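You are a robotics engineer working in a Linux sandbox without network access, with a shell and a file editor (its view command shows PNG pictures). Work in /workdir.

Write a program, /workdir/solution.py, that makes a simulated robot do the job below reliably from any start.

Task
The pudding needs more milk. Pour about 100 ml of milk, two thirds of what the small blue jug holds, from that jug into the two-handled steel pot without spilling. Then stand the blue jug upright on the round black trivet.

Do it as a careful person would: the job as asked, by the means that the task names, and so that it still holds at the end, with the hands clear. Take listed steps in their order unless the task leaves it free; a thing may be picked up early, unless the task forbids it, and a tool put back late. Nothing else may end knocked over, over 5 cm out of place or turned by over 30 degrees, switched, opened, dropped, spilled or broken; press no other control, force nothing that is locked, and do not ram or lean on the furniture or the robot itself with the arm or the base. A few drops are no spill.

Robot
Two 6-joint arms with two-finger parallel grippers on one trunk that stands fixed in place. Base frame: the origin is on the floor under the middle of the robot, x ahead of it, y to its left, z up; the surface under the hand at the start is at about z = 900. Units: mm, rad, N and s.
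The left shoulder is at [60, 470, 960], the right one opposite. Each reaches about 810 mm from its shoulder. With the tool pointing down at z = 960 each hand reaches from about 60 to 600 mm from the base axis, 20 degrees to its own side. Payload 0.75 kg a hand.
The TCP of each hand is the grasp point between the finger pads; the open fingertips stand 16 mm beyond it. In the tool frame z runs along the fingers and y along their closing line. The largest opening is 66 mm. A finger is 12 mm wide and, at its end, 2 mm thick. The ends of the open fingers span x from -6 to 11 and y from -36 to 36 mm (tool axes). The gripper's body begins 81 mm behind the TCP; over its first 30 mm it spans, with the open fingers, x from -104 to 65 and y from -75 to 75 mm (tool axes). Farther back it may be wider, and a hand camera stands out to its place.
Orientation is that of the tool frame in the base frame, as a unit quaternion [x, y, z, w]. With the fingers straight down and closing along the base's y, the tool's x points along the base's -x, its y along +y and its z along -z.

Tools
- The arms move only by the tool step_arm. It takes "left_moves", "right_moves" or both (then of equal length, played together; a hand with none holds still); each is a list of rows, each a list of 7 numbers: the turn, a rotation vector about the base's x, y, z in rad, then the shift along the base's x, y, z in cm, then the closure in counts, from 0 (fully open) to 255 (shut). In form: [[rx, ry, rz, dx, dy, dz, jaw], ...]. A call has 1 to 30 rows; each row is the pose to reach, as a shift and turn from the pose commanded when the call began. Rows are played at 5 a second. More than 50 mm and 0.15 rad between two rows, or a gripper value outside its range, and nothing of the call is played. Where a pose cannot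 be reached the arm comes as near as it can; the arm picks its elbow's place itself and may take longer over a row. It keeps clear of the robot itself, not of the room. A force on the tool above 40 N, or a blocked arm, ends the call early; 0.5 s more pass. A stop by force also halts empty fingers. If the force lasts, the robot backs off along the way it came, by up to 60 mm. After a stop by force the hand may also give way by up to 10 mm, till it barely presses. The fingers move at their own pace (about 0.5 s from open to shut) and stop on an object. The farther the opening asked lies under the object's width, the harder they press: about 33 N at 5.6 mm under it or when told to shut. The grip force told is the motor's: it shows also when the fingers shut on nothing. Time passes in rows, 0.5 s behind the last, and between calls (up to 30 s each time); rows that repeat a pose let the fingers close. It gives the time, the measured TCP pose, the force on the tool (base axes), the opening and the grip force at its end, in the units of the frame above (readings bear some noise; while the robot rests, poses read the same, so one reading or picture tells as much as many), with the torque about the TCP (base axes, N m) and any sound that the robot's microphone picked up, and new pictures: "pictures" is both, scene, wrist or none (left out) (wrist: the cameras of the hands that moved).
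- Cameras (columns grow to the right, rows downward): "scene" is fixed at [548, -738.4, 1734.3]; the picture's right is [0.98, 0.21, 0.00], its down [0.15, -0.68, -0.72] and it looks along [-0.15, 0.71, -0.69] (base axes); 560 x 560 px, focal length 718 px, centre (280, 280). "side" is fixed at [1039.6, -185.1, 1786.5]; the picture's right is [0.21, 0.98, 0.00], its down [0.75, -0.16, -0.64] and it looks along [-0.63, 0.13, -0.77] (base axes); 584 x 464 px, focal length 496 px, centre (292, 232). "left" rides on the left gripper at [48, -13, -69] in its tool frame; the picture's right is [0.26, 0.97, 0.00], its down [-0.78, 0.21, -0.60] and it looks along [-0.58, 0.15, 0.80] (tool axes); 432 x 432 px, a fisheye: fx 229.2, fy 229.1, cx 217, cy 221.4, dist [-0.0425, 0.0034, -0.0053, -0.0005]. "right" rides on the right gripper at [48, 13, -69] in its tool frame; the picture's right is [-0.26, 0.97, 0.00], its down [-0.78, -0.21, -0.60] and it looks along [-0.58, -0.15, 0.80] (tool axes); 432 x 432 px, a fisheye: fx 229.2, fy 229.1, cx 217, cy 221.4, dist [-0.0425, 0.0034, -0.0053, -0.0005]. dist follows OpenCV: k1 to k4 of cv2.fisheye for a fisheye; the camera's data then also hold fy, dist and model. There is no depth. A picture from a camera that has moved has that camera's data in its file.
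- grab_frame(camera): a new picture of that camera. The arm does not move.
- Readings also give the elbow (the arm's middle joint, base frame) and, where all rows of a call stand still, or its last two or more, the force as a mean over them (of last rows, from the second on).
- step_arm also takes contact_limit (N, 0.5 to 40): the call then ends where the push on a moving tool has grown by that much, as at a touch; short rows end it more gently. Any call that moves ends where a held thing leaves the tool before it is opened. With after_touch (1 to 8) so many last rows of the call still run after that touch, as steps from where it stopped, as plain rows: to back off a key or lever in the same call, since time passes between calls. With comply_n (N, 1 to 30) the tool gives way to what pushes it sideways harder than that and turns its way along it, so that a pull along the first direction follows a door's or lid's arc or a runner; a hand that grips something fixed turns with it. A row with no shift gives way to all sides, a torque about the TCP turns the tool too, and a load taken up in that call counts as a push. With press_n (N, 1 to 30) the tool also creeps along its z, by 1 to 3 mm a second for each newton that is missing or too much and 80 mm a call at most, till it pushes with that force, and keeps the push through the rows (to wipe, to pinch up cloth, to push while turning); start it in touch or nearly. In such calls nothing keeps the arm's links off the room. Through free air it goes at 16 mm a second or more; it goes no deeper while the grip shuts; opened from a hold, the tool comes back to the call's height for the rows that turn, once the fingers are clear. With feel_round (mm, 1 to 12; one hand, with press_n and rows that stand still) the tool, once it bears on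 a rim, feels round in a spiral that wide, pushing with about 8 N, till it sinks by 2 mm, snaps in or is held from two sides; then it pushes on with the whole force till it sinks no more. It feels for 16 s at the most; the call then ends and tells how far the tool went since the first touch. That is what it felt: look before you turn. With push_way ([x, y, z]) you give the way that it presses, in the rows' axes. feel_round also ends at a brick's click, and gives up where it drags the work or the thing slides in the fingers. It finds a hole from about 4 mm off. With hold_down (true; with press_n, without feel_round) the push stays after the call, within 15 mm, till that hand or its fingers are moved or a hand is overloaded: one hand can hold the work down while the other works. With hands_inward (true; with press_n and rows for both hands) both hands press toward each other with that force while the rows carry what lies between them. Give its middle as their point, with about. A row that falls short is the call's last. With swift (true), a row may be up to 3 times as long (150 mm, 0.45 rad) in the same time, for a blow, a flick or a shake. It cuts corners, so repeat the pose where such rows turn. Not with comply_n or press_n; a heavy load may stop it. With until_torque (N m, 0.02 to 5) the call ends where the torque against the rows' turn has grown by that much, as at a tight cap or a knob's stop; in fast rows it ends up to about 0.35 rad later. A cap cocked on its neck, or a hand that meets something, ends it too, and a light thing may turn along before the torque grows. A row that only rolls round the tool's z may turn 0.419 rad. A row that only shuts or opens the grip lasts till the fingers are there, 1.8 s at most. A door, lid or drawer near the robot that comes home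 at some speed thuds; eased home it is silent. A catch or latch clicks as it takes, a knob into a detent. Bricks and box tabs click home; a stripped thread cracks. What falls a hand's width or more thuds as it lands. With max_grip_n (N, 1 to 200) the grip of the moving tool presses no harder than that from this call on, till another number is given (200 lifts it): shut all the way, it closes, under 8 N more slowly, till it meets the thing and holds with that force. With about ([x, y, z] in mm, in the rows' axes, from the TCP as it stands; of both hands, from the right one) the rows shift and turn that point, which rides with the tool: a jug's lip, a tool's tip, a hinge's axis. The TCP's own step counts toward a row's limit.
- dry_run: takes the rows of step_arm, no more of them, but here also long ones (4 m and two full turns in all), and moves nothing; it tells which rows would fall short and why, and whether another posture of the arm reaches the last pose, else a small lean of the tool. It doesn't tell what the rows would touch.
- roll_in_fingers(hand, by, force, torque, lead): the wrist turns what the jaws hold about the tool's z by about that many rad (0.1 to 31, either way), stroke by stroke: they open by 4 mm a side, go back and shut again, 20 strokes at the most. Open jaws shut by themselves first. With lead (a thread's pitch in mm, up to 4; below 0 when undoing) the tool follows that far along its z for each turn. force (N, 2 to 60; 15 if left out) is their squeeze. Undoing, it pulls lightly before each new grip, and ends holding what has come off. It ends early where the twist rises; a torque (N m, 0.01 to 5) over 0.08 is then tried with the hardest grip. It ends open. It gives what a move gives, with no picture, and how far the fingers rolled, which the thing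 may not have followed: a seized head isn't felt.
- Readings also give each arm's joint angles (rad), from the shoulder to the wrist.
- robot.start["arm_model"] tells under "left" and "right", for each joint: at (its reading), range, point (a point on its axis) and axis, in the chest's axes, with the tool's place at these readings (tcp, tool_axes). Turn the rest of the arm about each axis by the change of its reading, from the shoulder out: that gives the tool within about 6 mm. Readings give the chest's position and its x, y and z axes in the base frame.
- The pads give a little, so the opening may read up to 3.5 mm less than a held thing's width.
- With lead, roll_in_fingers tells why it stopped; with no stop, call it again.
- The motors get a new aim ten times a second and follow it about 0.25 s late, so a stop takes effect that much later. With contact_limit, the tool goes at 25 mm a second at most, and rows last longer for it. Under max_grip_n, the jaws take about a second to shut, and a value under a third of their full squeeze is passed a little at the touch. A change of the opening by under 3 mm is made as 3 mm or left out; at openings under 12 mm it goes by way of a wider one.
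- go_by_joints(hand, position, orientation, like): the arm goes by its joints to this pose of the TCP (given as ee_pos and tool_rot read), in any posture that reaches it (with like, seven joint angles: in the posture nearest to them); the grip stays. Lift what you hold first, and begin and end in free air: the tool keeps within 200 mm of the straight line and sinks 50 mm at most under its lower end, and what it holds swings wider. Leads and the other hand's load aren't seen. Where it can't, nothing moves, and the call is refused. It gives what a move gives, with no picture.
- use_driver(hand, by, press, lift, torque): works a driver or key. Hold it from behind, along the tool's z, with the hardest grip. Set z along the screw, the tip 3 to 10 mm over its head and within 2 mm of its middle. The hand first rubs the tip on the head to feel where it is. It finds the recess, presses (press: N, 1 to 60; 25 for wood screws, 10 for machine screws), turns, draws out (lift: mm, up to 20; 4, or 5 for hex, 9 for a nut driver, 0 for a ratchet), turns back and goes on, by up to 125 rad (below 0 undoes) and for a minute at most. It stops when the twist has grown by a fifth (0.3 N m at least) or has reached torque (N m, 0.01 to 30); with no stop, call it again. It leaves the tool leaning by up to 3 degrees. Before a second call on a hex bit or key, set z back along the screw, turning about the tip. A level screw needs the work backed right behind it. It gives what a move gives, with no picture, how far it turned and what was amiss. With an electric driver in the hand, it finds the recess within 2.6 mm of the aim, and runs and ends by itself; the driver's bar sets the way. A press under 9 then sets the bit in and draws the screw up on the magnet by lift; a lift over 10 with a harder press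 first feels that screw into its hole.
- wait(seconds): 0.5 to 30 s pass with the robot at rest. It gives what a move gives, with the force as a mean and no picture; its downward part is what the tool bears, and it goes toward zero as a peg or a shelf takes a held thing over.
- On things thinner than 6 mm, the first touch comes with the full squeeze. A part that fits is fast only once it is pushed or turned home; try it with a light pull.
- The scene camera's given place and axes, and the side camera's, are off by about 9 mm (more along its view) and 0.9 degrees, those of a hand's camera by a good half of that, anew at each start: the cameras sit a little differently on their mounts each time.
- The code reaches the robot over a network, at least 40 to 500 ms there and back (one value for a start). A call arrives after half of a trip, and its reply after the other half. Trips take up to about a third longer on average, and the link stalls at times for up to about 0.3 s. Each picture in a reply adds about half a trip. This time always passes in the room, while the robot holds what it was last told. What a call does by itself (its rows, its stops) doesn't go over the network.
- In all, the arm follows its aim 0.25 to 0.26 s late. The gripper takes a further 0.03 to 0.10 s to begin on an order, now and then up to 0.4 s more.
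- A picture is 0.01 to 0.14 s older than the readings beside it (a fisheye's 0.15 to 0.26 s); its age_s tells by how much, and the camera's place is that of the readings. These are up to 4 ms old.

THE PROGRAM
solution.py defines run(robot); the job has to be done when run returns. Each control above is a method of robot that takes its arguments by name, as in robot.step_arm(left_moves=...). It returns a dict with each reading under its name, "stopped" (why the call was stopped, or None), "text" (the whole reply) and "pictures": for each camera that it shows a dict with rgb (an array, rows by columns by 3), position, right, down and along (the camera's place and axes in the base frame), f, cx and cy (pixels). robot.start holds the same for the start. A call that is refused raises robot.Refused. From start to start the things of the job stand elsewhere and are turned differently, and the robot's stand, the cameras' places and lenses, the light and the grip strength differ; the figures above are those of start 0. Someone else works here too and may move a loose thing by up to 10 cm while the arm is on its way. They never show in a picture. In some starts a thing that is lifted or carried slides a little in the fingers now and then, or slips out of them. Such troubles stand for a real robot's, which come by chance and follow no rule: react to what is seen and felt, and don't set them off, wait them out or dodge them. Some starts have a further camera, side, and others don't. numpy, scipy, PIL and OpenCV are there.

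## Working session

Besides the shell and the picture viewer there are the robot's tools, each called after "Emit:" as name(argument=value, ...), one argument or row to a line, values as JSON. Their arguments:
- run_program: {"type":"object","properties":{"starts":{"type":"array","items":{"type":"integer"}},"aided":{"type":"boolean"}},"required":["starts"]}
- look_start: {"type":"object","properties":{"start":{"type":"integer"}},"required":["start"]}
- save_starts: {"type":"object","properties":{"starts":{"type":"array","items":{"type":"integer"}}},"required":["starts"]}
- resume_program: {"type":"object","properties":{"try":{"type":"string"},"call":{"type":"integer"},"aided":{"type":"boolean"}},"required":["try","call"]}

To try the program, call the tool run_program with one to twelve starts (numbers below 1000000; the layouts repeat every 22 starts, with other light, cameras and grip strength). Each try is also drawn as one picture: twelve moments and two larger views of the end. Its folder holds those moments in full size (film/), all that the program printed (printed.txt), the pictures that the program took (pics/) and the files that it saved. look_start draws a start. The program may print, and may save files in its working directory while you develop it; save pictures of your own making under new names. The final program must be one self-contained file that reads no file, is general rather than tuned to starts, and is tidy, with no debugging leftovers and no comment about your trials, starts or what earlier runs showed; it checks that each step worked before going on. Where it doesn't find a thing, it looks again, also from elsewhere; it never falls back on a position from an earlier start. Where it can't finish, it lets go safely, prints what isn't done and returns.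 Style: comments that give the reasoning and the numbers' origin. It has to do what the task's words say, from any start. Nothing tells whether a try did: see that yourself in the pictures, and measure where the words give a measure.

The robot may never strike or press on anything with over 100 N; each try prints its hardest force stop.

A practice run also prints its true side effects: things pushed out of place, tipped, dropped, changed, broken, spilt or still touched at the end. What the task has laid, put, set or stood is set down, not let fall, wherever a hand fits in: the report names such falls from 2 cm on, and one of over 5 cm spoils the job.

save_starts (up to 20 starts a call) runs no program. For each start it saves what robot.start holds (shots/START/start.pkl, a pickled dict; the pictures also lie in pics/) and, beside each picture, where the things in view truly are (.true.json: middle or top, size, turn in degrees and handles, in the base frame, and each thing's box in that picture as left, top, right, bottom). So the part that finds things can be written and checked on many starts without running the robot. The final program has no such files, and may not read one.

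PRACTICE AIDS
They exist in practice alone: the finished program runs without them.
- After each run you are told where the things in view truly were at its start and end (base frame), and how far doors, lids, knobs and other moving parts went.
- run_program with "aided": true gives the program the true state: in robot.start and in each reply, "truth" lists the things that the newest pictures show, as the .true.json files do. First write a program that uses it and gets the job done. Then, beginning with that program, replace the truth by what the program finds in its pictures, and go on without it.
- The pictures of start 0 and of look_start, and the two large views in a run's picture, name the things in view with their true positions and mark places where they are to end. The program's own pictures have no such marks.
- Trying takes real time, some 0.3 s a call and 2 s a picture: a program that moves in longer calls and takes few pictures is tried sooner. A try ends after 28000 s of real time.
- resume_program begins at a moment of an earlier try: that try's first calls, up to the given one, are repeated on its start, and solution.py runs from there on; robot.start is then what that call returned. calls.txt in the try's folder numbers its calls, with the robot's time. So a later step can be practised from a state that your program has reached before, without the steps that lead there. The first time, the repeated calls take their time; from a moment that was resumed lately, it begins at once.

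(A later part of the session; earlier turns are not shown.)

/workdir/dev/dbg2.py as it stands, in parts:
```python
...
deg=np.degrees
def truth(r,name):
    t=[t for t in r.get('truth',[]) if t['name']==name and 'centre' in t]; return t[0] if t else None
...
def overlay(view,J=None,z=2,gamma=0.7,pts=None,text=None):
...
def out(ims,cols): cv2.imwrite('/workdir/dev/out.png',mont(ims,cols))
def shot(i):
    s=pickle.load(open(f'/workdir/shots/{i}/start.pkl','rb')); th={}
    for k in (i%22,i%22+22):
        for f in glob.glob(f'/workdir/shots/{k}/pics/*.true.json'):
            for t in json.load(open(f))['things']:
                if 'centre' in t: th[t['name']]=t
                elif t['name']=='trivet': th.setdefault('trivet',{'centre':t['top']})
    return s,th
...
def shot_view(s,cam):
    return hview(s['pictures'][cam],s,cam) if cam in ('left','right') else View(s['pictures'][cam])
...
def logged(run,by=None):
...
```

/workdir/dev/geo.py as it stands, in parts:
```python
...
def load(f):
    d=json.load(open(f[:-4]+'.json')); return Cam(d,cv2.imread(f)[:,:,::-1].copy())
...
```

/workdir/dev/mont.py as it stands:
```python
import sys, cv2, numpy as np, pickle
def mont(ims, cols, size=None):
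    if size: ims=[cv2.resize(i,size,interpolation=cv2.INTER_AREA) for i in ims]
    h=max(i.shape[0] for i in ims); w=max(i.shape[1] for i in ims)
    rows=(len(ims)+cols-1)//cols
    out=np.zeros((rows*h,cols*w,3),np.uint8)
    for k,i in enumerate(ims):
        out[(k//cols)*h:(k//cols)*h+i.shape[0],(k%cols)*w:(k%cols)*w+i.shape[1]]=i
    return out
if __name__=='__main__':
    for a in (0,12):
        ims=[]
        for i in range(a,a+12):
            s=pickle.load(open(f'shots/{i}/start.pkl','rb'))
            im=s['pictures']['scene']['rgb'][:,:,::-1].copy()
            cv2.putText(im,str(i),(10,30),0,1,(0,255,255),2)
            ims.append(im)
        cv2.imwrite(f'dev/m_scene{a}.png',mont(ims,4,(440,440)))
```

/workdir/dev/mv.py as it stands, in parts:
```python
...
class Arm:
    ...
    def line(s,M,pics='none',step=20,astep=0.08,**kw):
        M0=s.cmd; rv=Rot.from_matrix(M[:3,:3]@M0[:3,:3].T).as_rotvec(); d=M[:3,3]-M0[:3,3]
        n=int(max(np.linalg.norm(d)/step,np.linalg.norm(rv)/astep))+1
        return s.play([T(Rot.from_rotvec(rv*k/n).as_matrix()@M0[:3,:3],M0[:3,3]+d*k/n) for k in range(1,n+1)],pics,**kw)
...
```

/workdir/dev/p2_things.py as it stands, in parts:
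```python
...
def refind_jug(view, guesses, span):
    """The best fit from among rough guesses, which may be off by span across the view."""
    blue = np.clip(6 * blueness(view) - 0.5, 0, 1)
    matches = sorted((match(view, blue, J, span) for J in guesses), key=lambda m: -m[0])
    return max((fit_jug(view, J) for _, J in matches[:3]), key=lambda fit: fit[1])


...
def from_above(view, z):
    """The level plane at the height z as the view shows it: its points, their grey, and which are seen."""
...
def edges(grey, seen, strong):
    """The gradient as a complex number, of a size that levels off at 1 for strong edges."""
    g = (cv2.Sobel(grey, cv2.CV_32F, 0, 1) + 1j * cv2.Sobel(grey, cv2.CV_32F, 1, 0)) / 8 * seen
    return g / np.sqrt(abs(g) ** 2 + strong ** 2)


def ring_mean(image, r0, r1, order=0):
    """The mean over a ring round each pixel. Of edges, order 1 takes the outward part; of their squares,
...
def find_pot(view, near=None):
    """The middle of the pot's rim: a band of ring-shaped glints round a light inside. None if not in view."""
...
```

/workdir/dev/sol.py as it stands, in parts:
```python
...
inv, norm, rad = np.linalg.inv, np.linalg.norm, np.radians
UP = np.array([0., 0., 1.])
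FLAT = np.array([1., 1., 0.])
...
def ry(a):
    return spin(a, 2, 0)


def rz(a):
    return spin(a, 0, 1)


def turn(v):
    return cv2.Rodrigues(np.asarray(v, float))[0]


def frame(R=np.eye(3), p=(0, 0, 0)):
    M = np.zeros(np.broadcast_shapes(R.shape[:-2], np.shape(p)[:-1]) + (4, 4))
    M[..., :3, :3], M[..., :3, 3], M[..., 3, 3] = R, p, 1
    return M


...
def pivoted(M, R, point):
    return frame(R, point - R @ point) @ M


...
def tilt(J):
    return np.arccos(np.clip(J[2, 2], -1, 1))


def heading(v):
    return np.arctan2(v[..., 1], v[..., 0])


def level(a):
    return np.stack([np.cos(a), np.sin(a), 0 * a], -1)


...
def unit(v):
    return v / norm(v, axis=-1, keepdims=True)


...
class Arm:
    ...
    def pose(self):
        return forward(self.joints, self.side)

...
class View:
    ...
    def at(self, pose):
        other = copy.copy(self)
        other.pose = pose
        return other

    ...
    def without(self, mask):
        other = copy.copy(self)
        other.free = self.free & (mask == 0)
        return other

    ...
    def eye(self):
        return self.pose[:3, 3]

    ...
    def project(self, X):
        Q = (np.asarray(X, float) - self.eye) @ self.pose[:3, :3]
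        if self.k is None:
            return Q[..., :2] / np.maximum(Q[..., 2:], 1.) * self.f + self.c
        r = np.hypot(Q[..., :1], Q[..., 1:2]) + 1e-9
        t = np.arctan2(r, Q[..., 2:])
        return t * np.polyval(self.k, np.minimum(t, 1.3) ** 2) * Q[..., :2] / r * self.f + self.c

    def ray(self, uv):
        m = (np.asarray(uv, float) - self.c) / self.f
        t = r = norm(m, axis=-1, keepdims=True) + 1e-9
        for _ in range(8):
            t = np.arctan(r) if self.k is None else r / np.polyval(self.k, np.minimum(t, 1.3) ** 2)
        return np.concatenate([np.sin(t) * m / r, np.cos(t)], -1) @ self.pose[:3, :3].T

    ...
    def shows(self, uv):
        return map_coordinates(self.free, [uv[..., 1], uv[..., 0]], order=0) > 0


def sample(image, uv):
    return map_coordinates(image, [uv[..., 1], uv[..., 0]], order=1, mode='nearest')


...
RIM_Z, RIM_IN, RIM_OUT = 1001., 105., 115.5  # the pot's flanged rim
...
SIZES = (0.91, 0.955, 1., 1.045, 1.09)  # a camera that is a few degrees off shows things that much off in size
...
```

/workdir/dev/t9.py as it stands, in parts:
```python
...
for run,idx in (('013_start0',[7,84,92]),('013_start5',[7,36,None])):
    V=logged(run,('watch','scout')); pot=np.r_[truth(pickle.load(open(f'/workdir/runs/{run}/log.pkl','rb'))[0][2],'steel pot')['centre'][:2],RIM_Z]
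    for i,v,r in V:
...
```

View /workdir/dev/out.png

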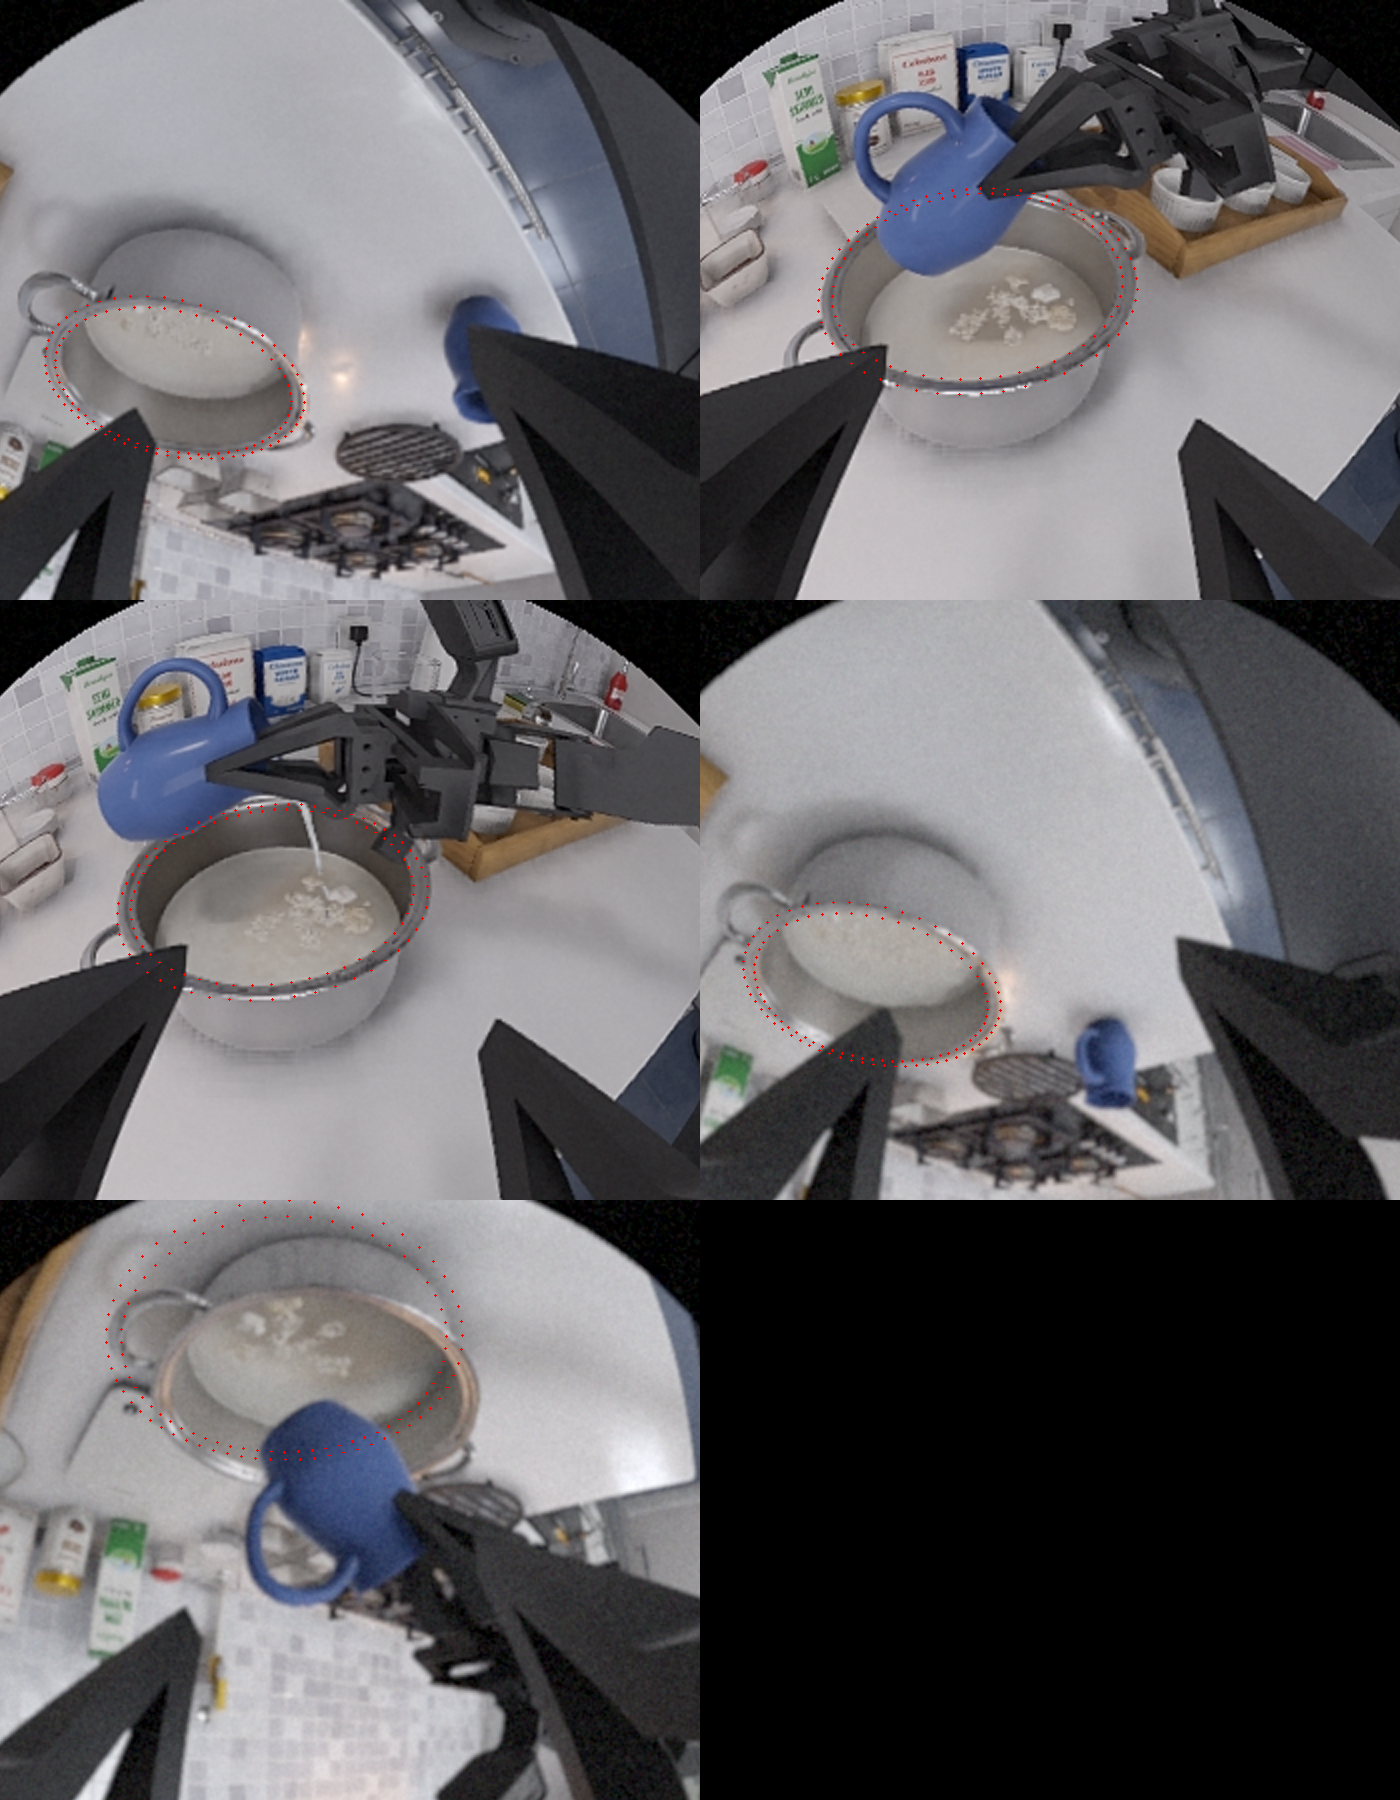

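```bash
cd /workdir/dev; python -c "import cv2; print(cv2.__version__, cv2.createLineSegmentDetector())"; cat > t10.py <<'EOF'
from dbg2 import *
def segs(view,zoom=2):
    g=np.sqrt(view.rgb.astype(np.float32).mean(2)); g=cv2.resize(np.uint8(g*255/g.max()),None,fx=zoom,fy=zoom,interpolation=cv2.INTER_CUBIC)
    S=(cv2.createLineSegmentDetector(cv2.LSD_REFINE_STD,0.6,0.8,1.0).detect(g)[0].reshape(-1,2,2)+.5)/zoom-.5
    free=view.without(cv2.dilate(1-view.free,np.ones((7,7))))
    L=norm(S[:,0]-S[:,1],axis=1); ok=(L>8)&free.shows(S).all(1)&free.shows(S.mean(1))
    return S[ok],L[ok]
def plumb(view,dbg=None):
    S,L=segs(view); d=view.ray(S); n=unit(np.cross(d[:,0],d[:,1])); sig=np.hypot(0.006,1.0/L**1.5)
    R=np.eye(3)
    for wide in (0.08,0.06,0.04,0.03,0.02,0.01,0.005,0,0,0):
        m=n@R.T; s=np.hypot(sig,wide)[:,None]
        w=(L/np.hypot(sig,wide)**0)[:,None]/(1+(m/(2*s))**2)**2 if wide>0.015 else 1/s**2/(1+(m/(2*s))**2)**2
        w=w*(abs(m)<=abs(m).min(1,keepdims=True)+0.01)
        D=np.cross(m[:,None],np.eye(3)[None]).reshape(-1,3); A=D.T@(w.reshape(-1,1)*D)
        R=turn(-np.linalg.solve(A,D.T@(w*m).ravel()))@R
    if dbg is not None:
        im=overlay(view,z=1)
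        for s_,k,g in zip(S,abs(m).argmin(1),abs(m).min(1)<2*sig): cv2.line(im,tuple(s_[0].round().astype(int)),tuple(s_[1].round().astype(int)),[(0,0,255),(0,255,0),(255,0,0)][k] if g else (0,255,255),1)
        dbg.append(im)
    return R,deg(np.sqrt(np.diag(np.linalg.inv(A))))
if __name__=='__main__':
  ims=[]
  for run in ('013_start0','013_start5'):
    prev=None
    for i,v,r in logged(run,('watch','gauge'))[:10]:
        t=truth(r,'milk jug')
        if t is None or t['tilt']>90: continue
        R,sd=plumb(v,ims if r['by']!=prev or i==92 else None); prev=r['by']
        Q=rz(rad(t['yaw']+180))@ry(rad(t['tilt'])); J,q=refind_jug(v,[frame(Q,t['centre']-Q@[-18.4,0,50])],50)
        print(run,i,r['by'],deg(Rotation.from_matrix(R).as_rotvec()),sd,'tilt',round(deg(tilt(J)),1),'->',round(deg(tilt(frame(R)@J)),1),'true',t['tilt'],'yaw',round(deg(heading(R@J[:3,1])+np.pi/2)),t['yaw'],round(q,2))
  out(ims[:6],3)
EOF
python t10.py
```

```text
4.12.0 < cv2.LineSegmentDetector 0x7f4d0495cc10>
013_start0 3 gauge [-4.37  0.46  0.58] [0.3  0.29 0.11] tilt 3.4 -> 1.7 true 0 yaw 125 125.0 0.99
013_start0 84 watch [-1.29  2.4   0.09] [0.16 0.21 0.19] tilt 44.3 -> 42.0 true 42 yaw 68 74.0 0.76
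013_start0 86 watch [-1.34  2.09 -0.1 ] [0.16 0.24 0.18] tilt 50.5 -> 48.3 true 48 yaw 61 61.0 0.84
013_start0 88 watch [-0.79  2.18 -0.01] [0.17 0.29 0.21] tilt 56.5 -> 54.8 true 54 yaw 61 61.0 0.84
013_start0 90 watch [-1.49  2.21 -0.21] [0.15 0.35 0.19] tilt 67.0 -> 64.6 true 65 yaw 62 65.0 0.8
013_start0 92 watch [-1.15  1.76 -0.27] [0.17 0.29 0.24] tilt 74.7 -> 72.8 true 72 yaw 60 59.0 0.74
013_start0 94 watch [-1.37  2.33 -0.22] [0.16 0.22 0.18] tilt 74.6 -> 72.2 true 72 yaw 60 59.0 0.73
013_start0 124 gauge [-1.37 -3.19  1.32] [0.28 0.13 0.11] tilt 2.7 -> 1.1 true 0 yaw 93 93.0 0.91
013_start5 3 gauge [ 3.1  -4.67 -4.23] [0.19 0.3  0.23] tilt 4.8 -> 2.1 true 0 yaw -90 -88.0 0.98
013_start5 36 watch [-0.31 -0.82 -0.4 ] [0.19 0.25 0.17] tilt 38.6 -> 39.2 true 40 yaw -66 -67.0 0.73
013_start5 47 watch [-0.77 -0.7  -1.11] [0.2  0.35 0.28] tilt 39.6 -> 40.6 true 40 yaw -67 -67.0 0.71
013_start5 49 watch [-1.35 -1.2  -2.17] [0.21 0.31 0.24] tilt 46.8 -> 48.5 true 47 yaw -63 -64.0 0.65
013_start5 51 watch [-1.21 -0.97 -0.28] [0.18 0.24 0.22] tilt 52.4 -> 53.9 true 53 yaw -64 -69.0 0.65
013_start5 65 watch [-1.6  -0.19 -0.04] [0.2  0.31 0.19] tilt 39.2 -> 40.7 true 40 yaw -65 -66.0 0.74
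013_start5 76 watch [-0.69 -0.42 -0.39] [0.18 0.31 0.22] tilt 39.6 -> 40.4 true 40 yaw -63 -66.0 0.74
013_start5 87 watch [-1.38 -1.69 -0.77] [0.18 0.29 0.26] tilt 39.8 -> 41.8 true 40 yaw -67 -68.0 0.73
013_start5 98 watch [-0.92 -1.14 -0.24] [0.18 0.29 0.2 ] tilt 39.7 -> 41.1 true 40 yaw -67 -67.0 0.71
013_start5 109 watch [-0.41 -0.83 -0.41] [0.18 0.3  0.22] tilt 39.4 -> 40.1 true 40 yaw -69 -68.0 0.74
```

View /workdir/dev/out.png

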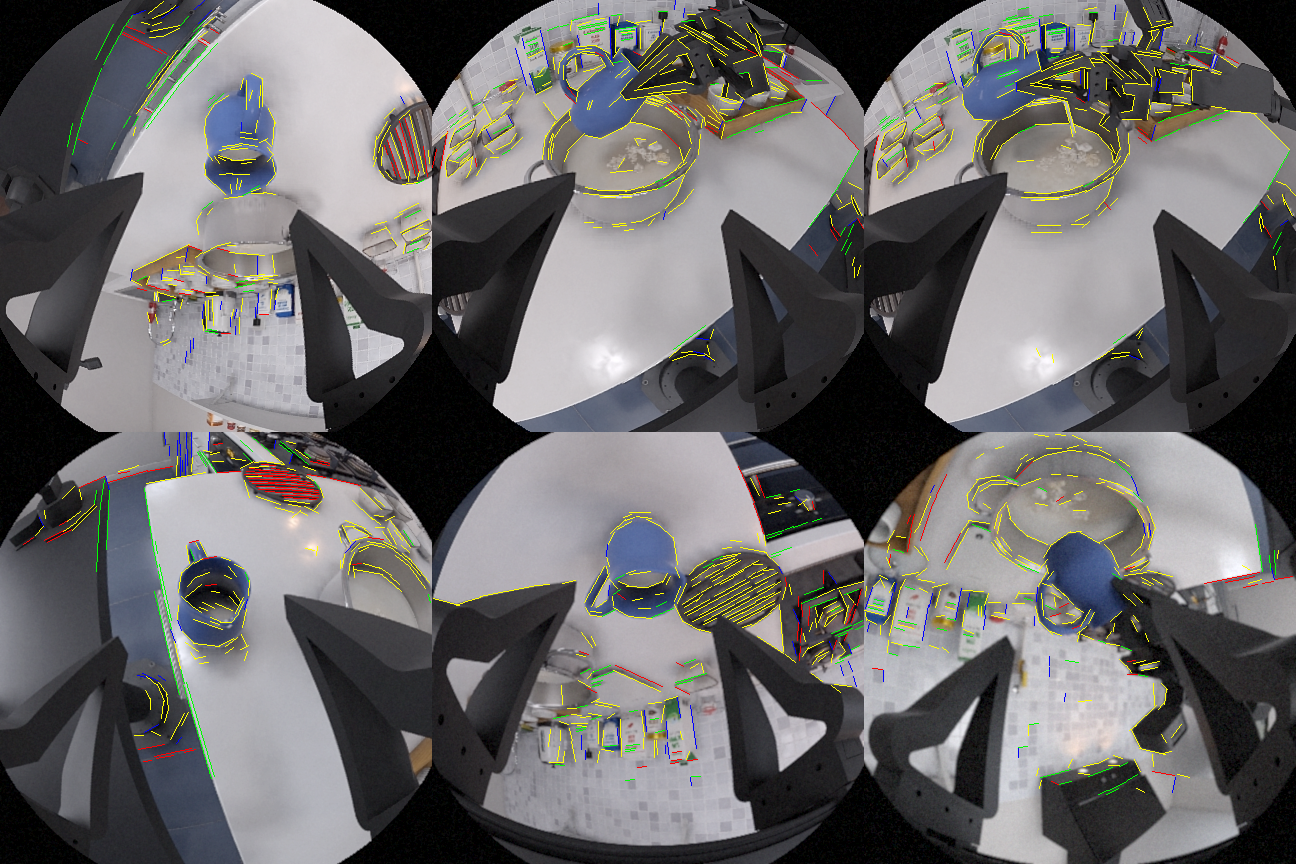

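```bash
cd /workdir/dev; cat > t11.py <<'EOF'
from dbg2 import *
from scipy.optimize import minimize
from scipy.ndimage import gaussian_filter1d
import t10, time
def plumb2(view,R0=np.eye(3),strong=0.02):
    grey=cv2.GaussianBlur(view.grey,(0,0),0.6)
    g=edges(grey,cv2.erode(view.free,np.ones((7,7))),strong)   # real: d/drow, imag: d/dcol
    v,u=np.nonzero(abs(g)>0.2); g=g[v,u]; uv=np.c_[u,v].astype(float); t=np.c_[g.real,-g.imag]/abs(g)[:,None]
    d=view.ray(uv)@R0.T; n=unit(np.cross(d,view.ray(uv+0.1*t)@R0.T))
    sets=[]
    for k in range(3):
        m=np.cross(d,np.eye(3)[k]); s=norm(m,axis=1); c=(n*m).sum(1)/s; ok=(abs(c)>0.92)&(s>0.3)
        sets.append((d[ok],(abs(g)*np.sign(c)*(abs(c)-0.92)/0.08)[ok]))
    def sharp(x,blur):
        R=turn(x); tot=0
        for k,(d,w) in enumerate(sets):
            e=d@R.T; a=(np.arctan2(e[:,k-1],e[:,k-2])+np.pi)*800; i=a.astype(int); f=a-i
            h=np.bincount(i,w*(1-f),5030)+np.bincount(i+1,w*f,5030)
            tot+=(gaussian_filter1d(h,blur)**2).sum()
        return -tot
    x=np.zeros(3)
    for blur,step in ((8,0.04),(3,0.015),(1.5,0.006)):
        x=minimize(sharp,x,args=(blur,),method='Nelder-Mead',options=dict(initial_simplex=x+step*np.r_[np.zeros((1,3)),np.eye(3)],xatol=step/20,fatol=1e9)).x
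    return turn(x)@R0
if __name__=='__main__':
  for run in ('013_start0','013_start5'):
    for i,v,r in logged(run,('watch','gauge'))[:10]:
        t=truth(r,'milk jug')
        if t is None or t['tilt']>90: continue
        t0=time.time(); R=plumb2(v); dt=time.time()-t0; R1,_=t10.plumb(v)
        Q=rz(rad(t['yaw']+180))@ry(rad(t['tilt'])); J,q=refind_jug(v,[frame(Q,t['centre']-Q@[-18.4,0,50])],50)
        print(run,i,r['by'],deg(Rotation.from_matrix(R1).as_rotvec()),deg(Rotation.from_matrix(R).as_rotvec()),'tilt',round(deg(tilt(J)),1),'->',round(deg(tilt(frame(R)@J)),1),'true',t['tilt'],'yaw',round(deg(heading(R@J[:3,1])+np.pi/2)),t['yaw'],round(q,2),round(dt,1))
EOF
python t11.py
cat > t12.py <<'EOF'
from dbg2 import *
r=np.arange(85,125,1.); z=np.arange(890,1010,2.); A=np.zeros((2,len(z),len(r)))
for i in range(40):
    s,th=shot(i)
    for cam in ('scene','side'):
        if cam not in s['pictures']: continue
        v=shot_view(s,cam); p=find_pot(v)
        if p is None: continue
        pt=np.r_[th['steel pot']['centre'][:2],RIM_Z]; v=v.at(pivoted(v.pose,turn(np.cross(unit(p-v.eye),unit(pt-v.eye))),v.eye))
        for k in (0,1):
            ph=heading(pt-v.eye)+k*np.pi+np.linspace(-1.5,1.5,60)
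            X=pt*FLAT+level(ph)[None,None]*r[None,:,None,None]+z[:,None,None,None]*UP
            g=np.gradient(sample(v.grey,v.project(X)),axis=1); A[k]+=(g/np.hypot(g,0.03)).mean(2)
im=np.uint8(np.clip(128+A/abs(A).max()*127,0,255))[:,::-1]; im=[cv2.cvtColor(cv2.resize(a,None,fx=12,fy=12,interpolation=0),8) for a in im]
for a in im:
    for zz in range(900,1010,20): cv2.putText(a,str(zz),(0,int((1008-zz)*6)+10),0,0.5,(0,255,255),1)
    for rr in range(90,125,5): cv2.putText(a,str(rr),((rr-85)*12-6,715),0,0.5,(0,255,255),1)
out(im,2)
EOF
python t12.py
```

```text
013_start0 3 gauge [-4.37  0.46  0.58] [2.16 2.96 1.19] tilt 3.4 -> 5.4 true 0 yaw 125 125.0 0.99 0.2
013_start0 84 watch [-1.29  2.4   0.09] [-2.54  2.45 -0.16] tilt 44.3 -> 40.9 true 42 yaw 68 74.0 0.76 0.2
013_start0 86 watch [-1.34  2.09 -0.1 ] [ 4.15 -3.82 -0.94] tilt 50.5 -> 56.1 true 48 yaw 60 61.0 0.84 0.2
013_start0 88 watch [-0.79  2.18 -0.01] [-3.97  2.   -0.22] tilt 56.5 -> 52.1 true 54 yaw 61 61.0 0.84 0.2
013_start0 90 watch [-1.49  2.21 -0.21] [ 1.03 -5.51 -0.81] tilt 67.0 -> 70.8 true 65 yaw 60 65.0 0.8 0.2
013_start0 92 watch [-1.15  1.76 -0.27] [ 6.72 -0.57 -1.46] tilt 74.7 -> 80.8 true 72 yaw 59 59.0 0.74 0.2
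013_start0 94 watch [-1.37  2.33 -0.22] [ 6.36 -5.51 -1.17] tilt 74.6 -> 82.9 true 72 yaw 59 59.0 0.73 0.2
013_start0 124 gauge [-1.37 -3.19  1.32] [-1.18 -2.53  1.47] tilt 2.7 -> 0.9 true 0 yaw 93 93.0 0.91 0.2
013_start5 3 gauge [ 3.1  -4.67 -4.23] [ 4.16  2.07 -2.33] tilt 4.8 -> 4.7 true 0 yaw -88 -88.0 0.98 0.2
013_start5 36 watch [-0.31 -0.82 -0.4 ] [ 2.25 -0.77 -2.41] tilt 38.6 -> 36.9 true 40 yaw -68 -67.0 0.73 0.2
013_start5 47 watch [-0.77 -0.7  -1.11] [-1.26 -1.07 -2.08] tilt 39.6 -> 41.2 true 40 yaw -68 -67.0 0.71 0.2
013_start5 49 watch [-1.35 -1.2  -2.17] [-1.18  2.53 -2.48] tilt 46.8 -> 46.9 true 47 yaw -63 -64.0 0.65 0.2
013_start5 51 watch [-1.21 -0.97 -0.28] [-0.28  1.92  1.6 ] tilt 52.4 -> 51.8 true 53 yaw -62 -69.0 0.65 0.3
013_start5 65 watch [-1.6  -0.19 -0.04] [-1.13 -1.19 -2.32] tilt 39.2 -> 40.7 true 40 yaw -67 -66.0 0.74 0.3
013_start5 76 watch [-0.69 -0.42 -0.39] [-1.4  -1.08 -2.27] tilt 39.6 -> 41.3 true 40 yaw -65 -66.0 0.74 0.3
013_start5 87 watch [-1.38 -1.69 -0.77] [-1.28 -1.27 -2.24] tilt 39.8 -> 41.5 true 40 yaw -69 -68.0 0.73 0.3
013_start5 98 watch [-0.92 -1.14 -0.24] [-1.47 -1.04 -2.03] tilt 39.7 -> 41.5 true 40 yaw -69 -67.0 0.71 0.3
013_start5 109 watch [-0.41 -0.83 -0.41] [ 2.54 -0.88 -2.  ] tilt 39.4 -> 37.5 true 40 yaw -70 -68.0 0.74 0.2
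```

View /workdir/dev/out.png

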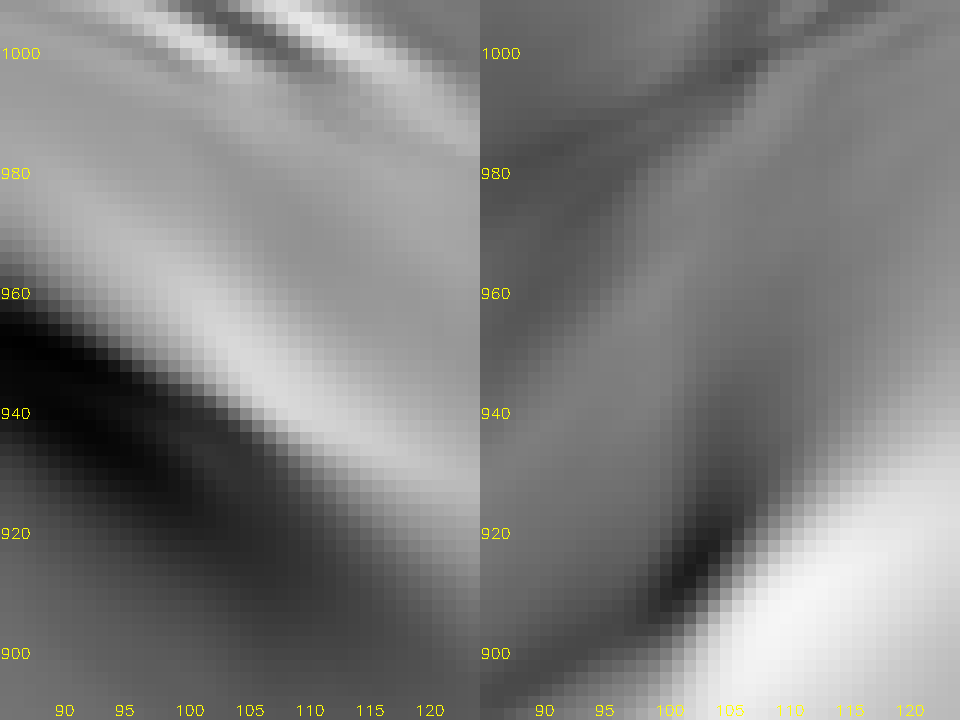

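```bash
cd /workdir/dev; cat > t13.py <<'EOF'
from dbg2 import *
import t10
def parts(view):
    X, grey, seen = from_above(view, RIM_Z)
    lines = edges(grey, seen, 0.04) ** 2
    rim=np.max([ring_mean(lines, s * RIM_IN - 1, s * RIM_OUT + 2, 2) for s in SIZES], 0)/np.maximum(ring_mean(seen, RIM_IN, RIM_OUT), 0.6)
    hp=edges(grey-cv2.GaussianBlur(grey,(0,0),3), seen, 0.03) ** 2
    rim2=np.max([ring_mean(hp, s * RIM_IN - 1, s * RIM_OUT + 2, 2) for s in SIZES], 0)/np.maximum(ring_mean(seen, RIM_IN, RIM_OUT), 0.6)
    _,g,sn=from_above(view,938.); pud=-ring_mean(edges(g,sn,0.015),88,102,1)
    _,g,sn=from_above(view,903.); foot=ring_mean(edges(g,sn,0.015),104,122,1)
    return [a[60:-60,60:-60] for a in (X,rim,rim2,pud,foot)]
D=[]
for i in range(40):
    s,th=shot(i); pt=np.array(th['steel pot']['centre'])
    for cam in ('scene','side'):
        if cam in s['pictures']: D.append((cam,i,pt,parts(shot_view(s,cam))))
for run in ('013_start0','013_start5'):
    pt=np.array(shot(int(run.split('start')[1]))[1]['steel pot']['centre'])
    for i,v,r in logged(run,('watch','scout'))[:8]:
        R,_=t10.plumb(v); D.append(('hand',i,pt,parts(v.at(pivoted(v.pose,R,v.eye+85*v.pose[:3,2])))))
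pickle.dump([(c,i,p,[a.astype(np.float32) for a in A]) for c,i,p,A in D],open('/tmp/pot.pkl','wb'))
EOF
python t13.py; cat > t14.py <<'EOF'
from dbg2 import *
D=pickle.load(open('/tmp/pot.pkl','rb'))
for w in ((1,0,0,0),(0,1,0,0),(1,0,.5,.5),(0,1,.5,.5),(0,1,.5,0),(0,1,0,.5),(0,1,.3,.3),(0,1,1,1)):
    print(w,end=' ')
    for cam in ('scene','side','hand'):
        A=[]
        for c,i,p,(X,*S) in D:
            if c!=cam: continue
            sc=sum(a*b for a,b in zip(w,S)); d=norm(X[...,:2]-p[:2],axis=-1); k=np.unravel_index((sc*(d<(70 if c!='hand' else 25))).argmax(),sc.shape)
            A.append((sc[k],sc[norm(X[...,:2]-X[k][:2],axis=-1)>30].max(),d[k]))
        A=np.array(A); print(cam,np.sort(A[:,0])[:3],'false',np.sort(A[:,1])[-2:],'gap',np.sort(A[:,0]-A[:,1])[:2],end=' | ')
    print(A[:,2].round())
EOF
python t14.py
```

```text
(1, 0, 0, 0) scene [0.52 0.52 0.55] false [0.57 0.57] gap [0.05 0.07] | side [0.35 0.45 0.49] false [0.54 0.57] gap [0.   0.06] | hand [0.27 0.27 0.28] false [0.33 0.35] gap [-0.05 -0.05] | [20. 16.  4.  3.  4.  4.  6.  9.  9.  8.  3.  4.  3.  7. 13.]
(0, 1, 0, 0) scene [0.51 0.53 0.56] false [0.51 0.55] gap [0.11 0.14] | side [0.3  0.43 0.49] false [0.5 0.5] gap [-0.02  0.11] | hand [0.28 0.29 0.29] false [0.29 0.32] gap [0.03 0.03] | [12.  9. 10.  6.  4.  4.  3. 10.  9.  6.  1.  6.  3.  6.  9.]
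(1, 0, 0.5, 0.5) scene [0.67 0.75 0.75] false [0.6  0.61] gap [0.21 0.26] | side [0.46 0.67 0.73] false [0.57 0.6 ] gap [0.03 0.22] | hand [0.53 0.54 0.55] false [0.4  0.44] gap [0.15 0.17] | [16.  8.  2.  3.  4.  4.  2. 11.  6.  9.  9.  9. 11.  9.  7.]
(0, 1, 0.5, 0.5) scene [0.72 0.76 0.77] false [0.64 0.66] gap [0.27 0.31] | side [0.43 0.68 0.72] false [0.58 0.65] gap [0.   0.22] | hand [0.55 0.56 0.59] false [0.36 0.37] gap [0.24 0.25] | [18.  4.  3.  8.  3.  4.  0. 11.  8.  9.  9.  8. 11.  8.  7.]
(0, 1, 0.5, 0) scene [0.6  0.67 0.75] false [0.49 0.53] gap [0.17 0.31] | side [0.4  0.51 0.56] false [0.47 0.49] gap [-0.05  0.14] | hand [0.42 0.47 0.48] false [0.45 0.47] gap [0.08 0.09] | [16.  4.  3. 18.  2.  4.  2. 11.  8.  9.  9.  8. 11.  6.  7.]
(0, 1, 0, 0.5) scene [0.54 0.61 0.65] false [0.62 0.66] gap [0.07 0.08] | side [0.33 0.49 0.6 ] false [0.57 0.58] gap [0.01 0.06] | hand [0.36 0.37 0.39] false [0.34 0.37] gap [0.08 0.09] | [12.  9. 10.  8.  4.  4.  3. 11.  5.  4.  3.  6.  5.  5.  3.]
(0, 1, 0.3, 0.3) scene [0.66 0.66 0.66] false [0.54 0.55] gap [0.27 0.28] | side [0.37 0.59 0.6 ] false [0.5  0.51] gap [0.   0.18] | hand [0.44 0.44 0.45] false [0.31 0.32] gap [0.17 0.18] | [16.  4.  3.  8.  2.  4.  3. 11.  6.  9.  3.  8. 11.  6.  3.]
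(0, 1, 1, 1) scene [0.95 1.04 1.07] false [0.92 0.96] gap [0.31 0.32] | side [0.58 0.91 1.03] false [0.84 0.96] gap [-0.1   0.26] | hand [0.83 0.84 0.84] false [0.59 0.59] gap [0.3  0.32] | [18.  6.  3.  9.  3.  4.  0. 11.  8. 10. 11.  9. 11.  9.  7.]
```

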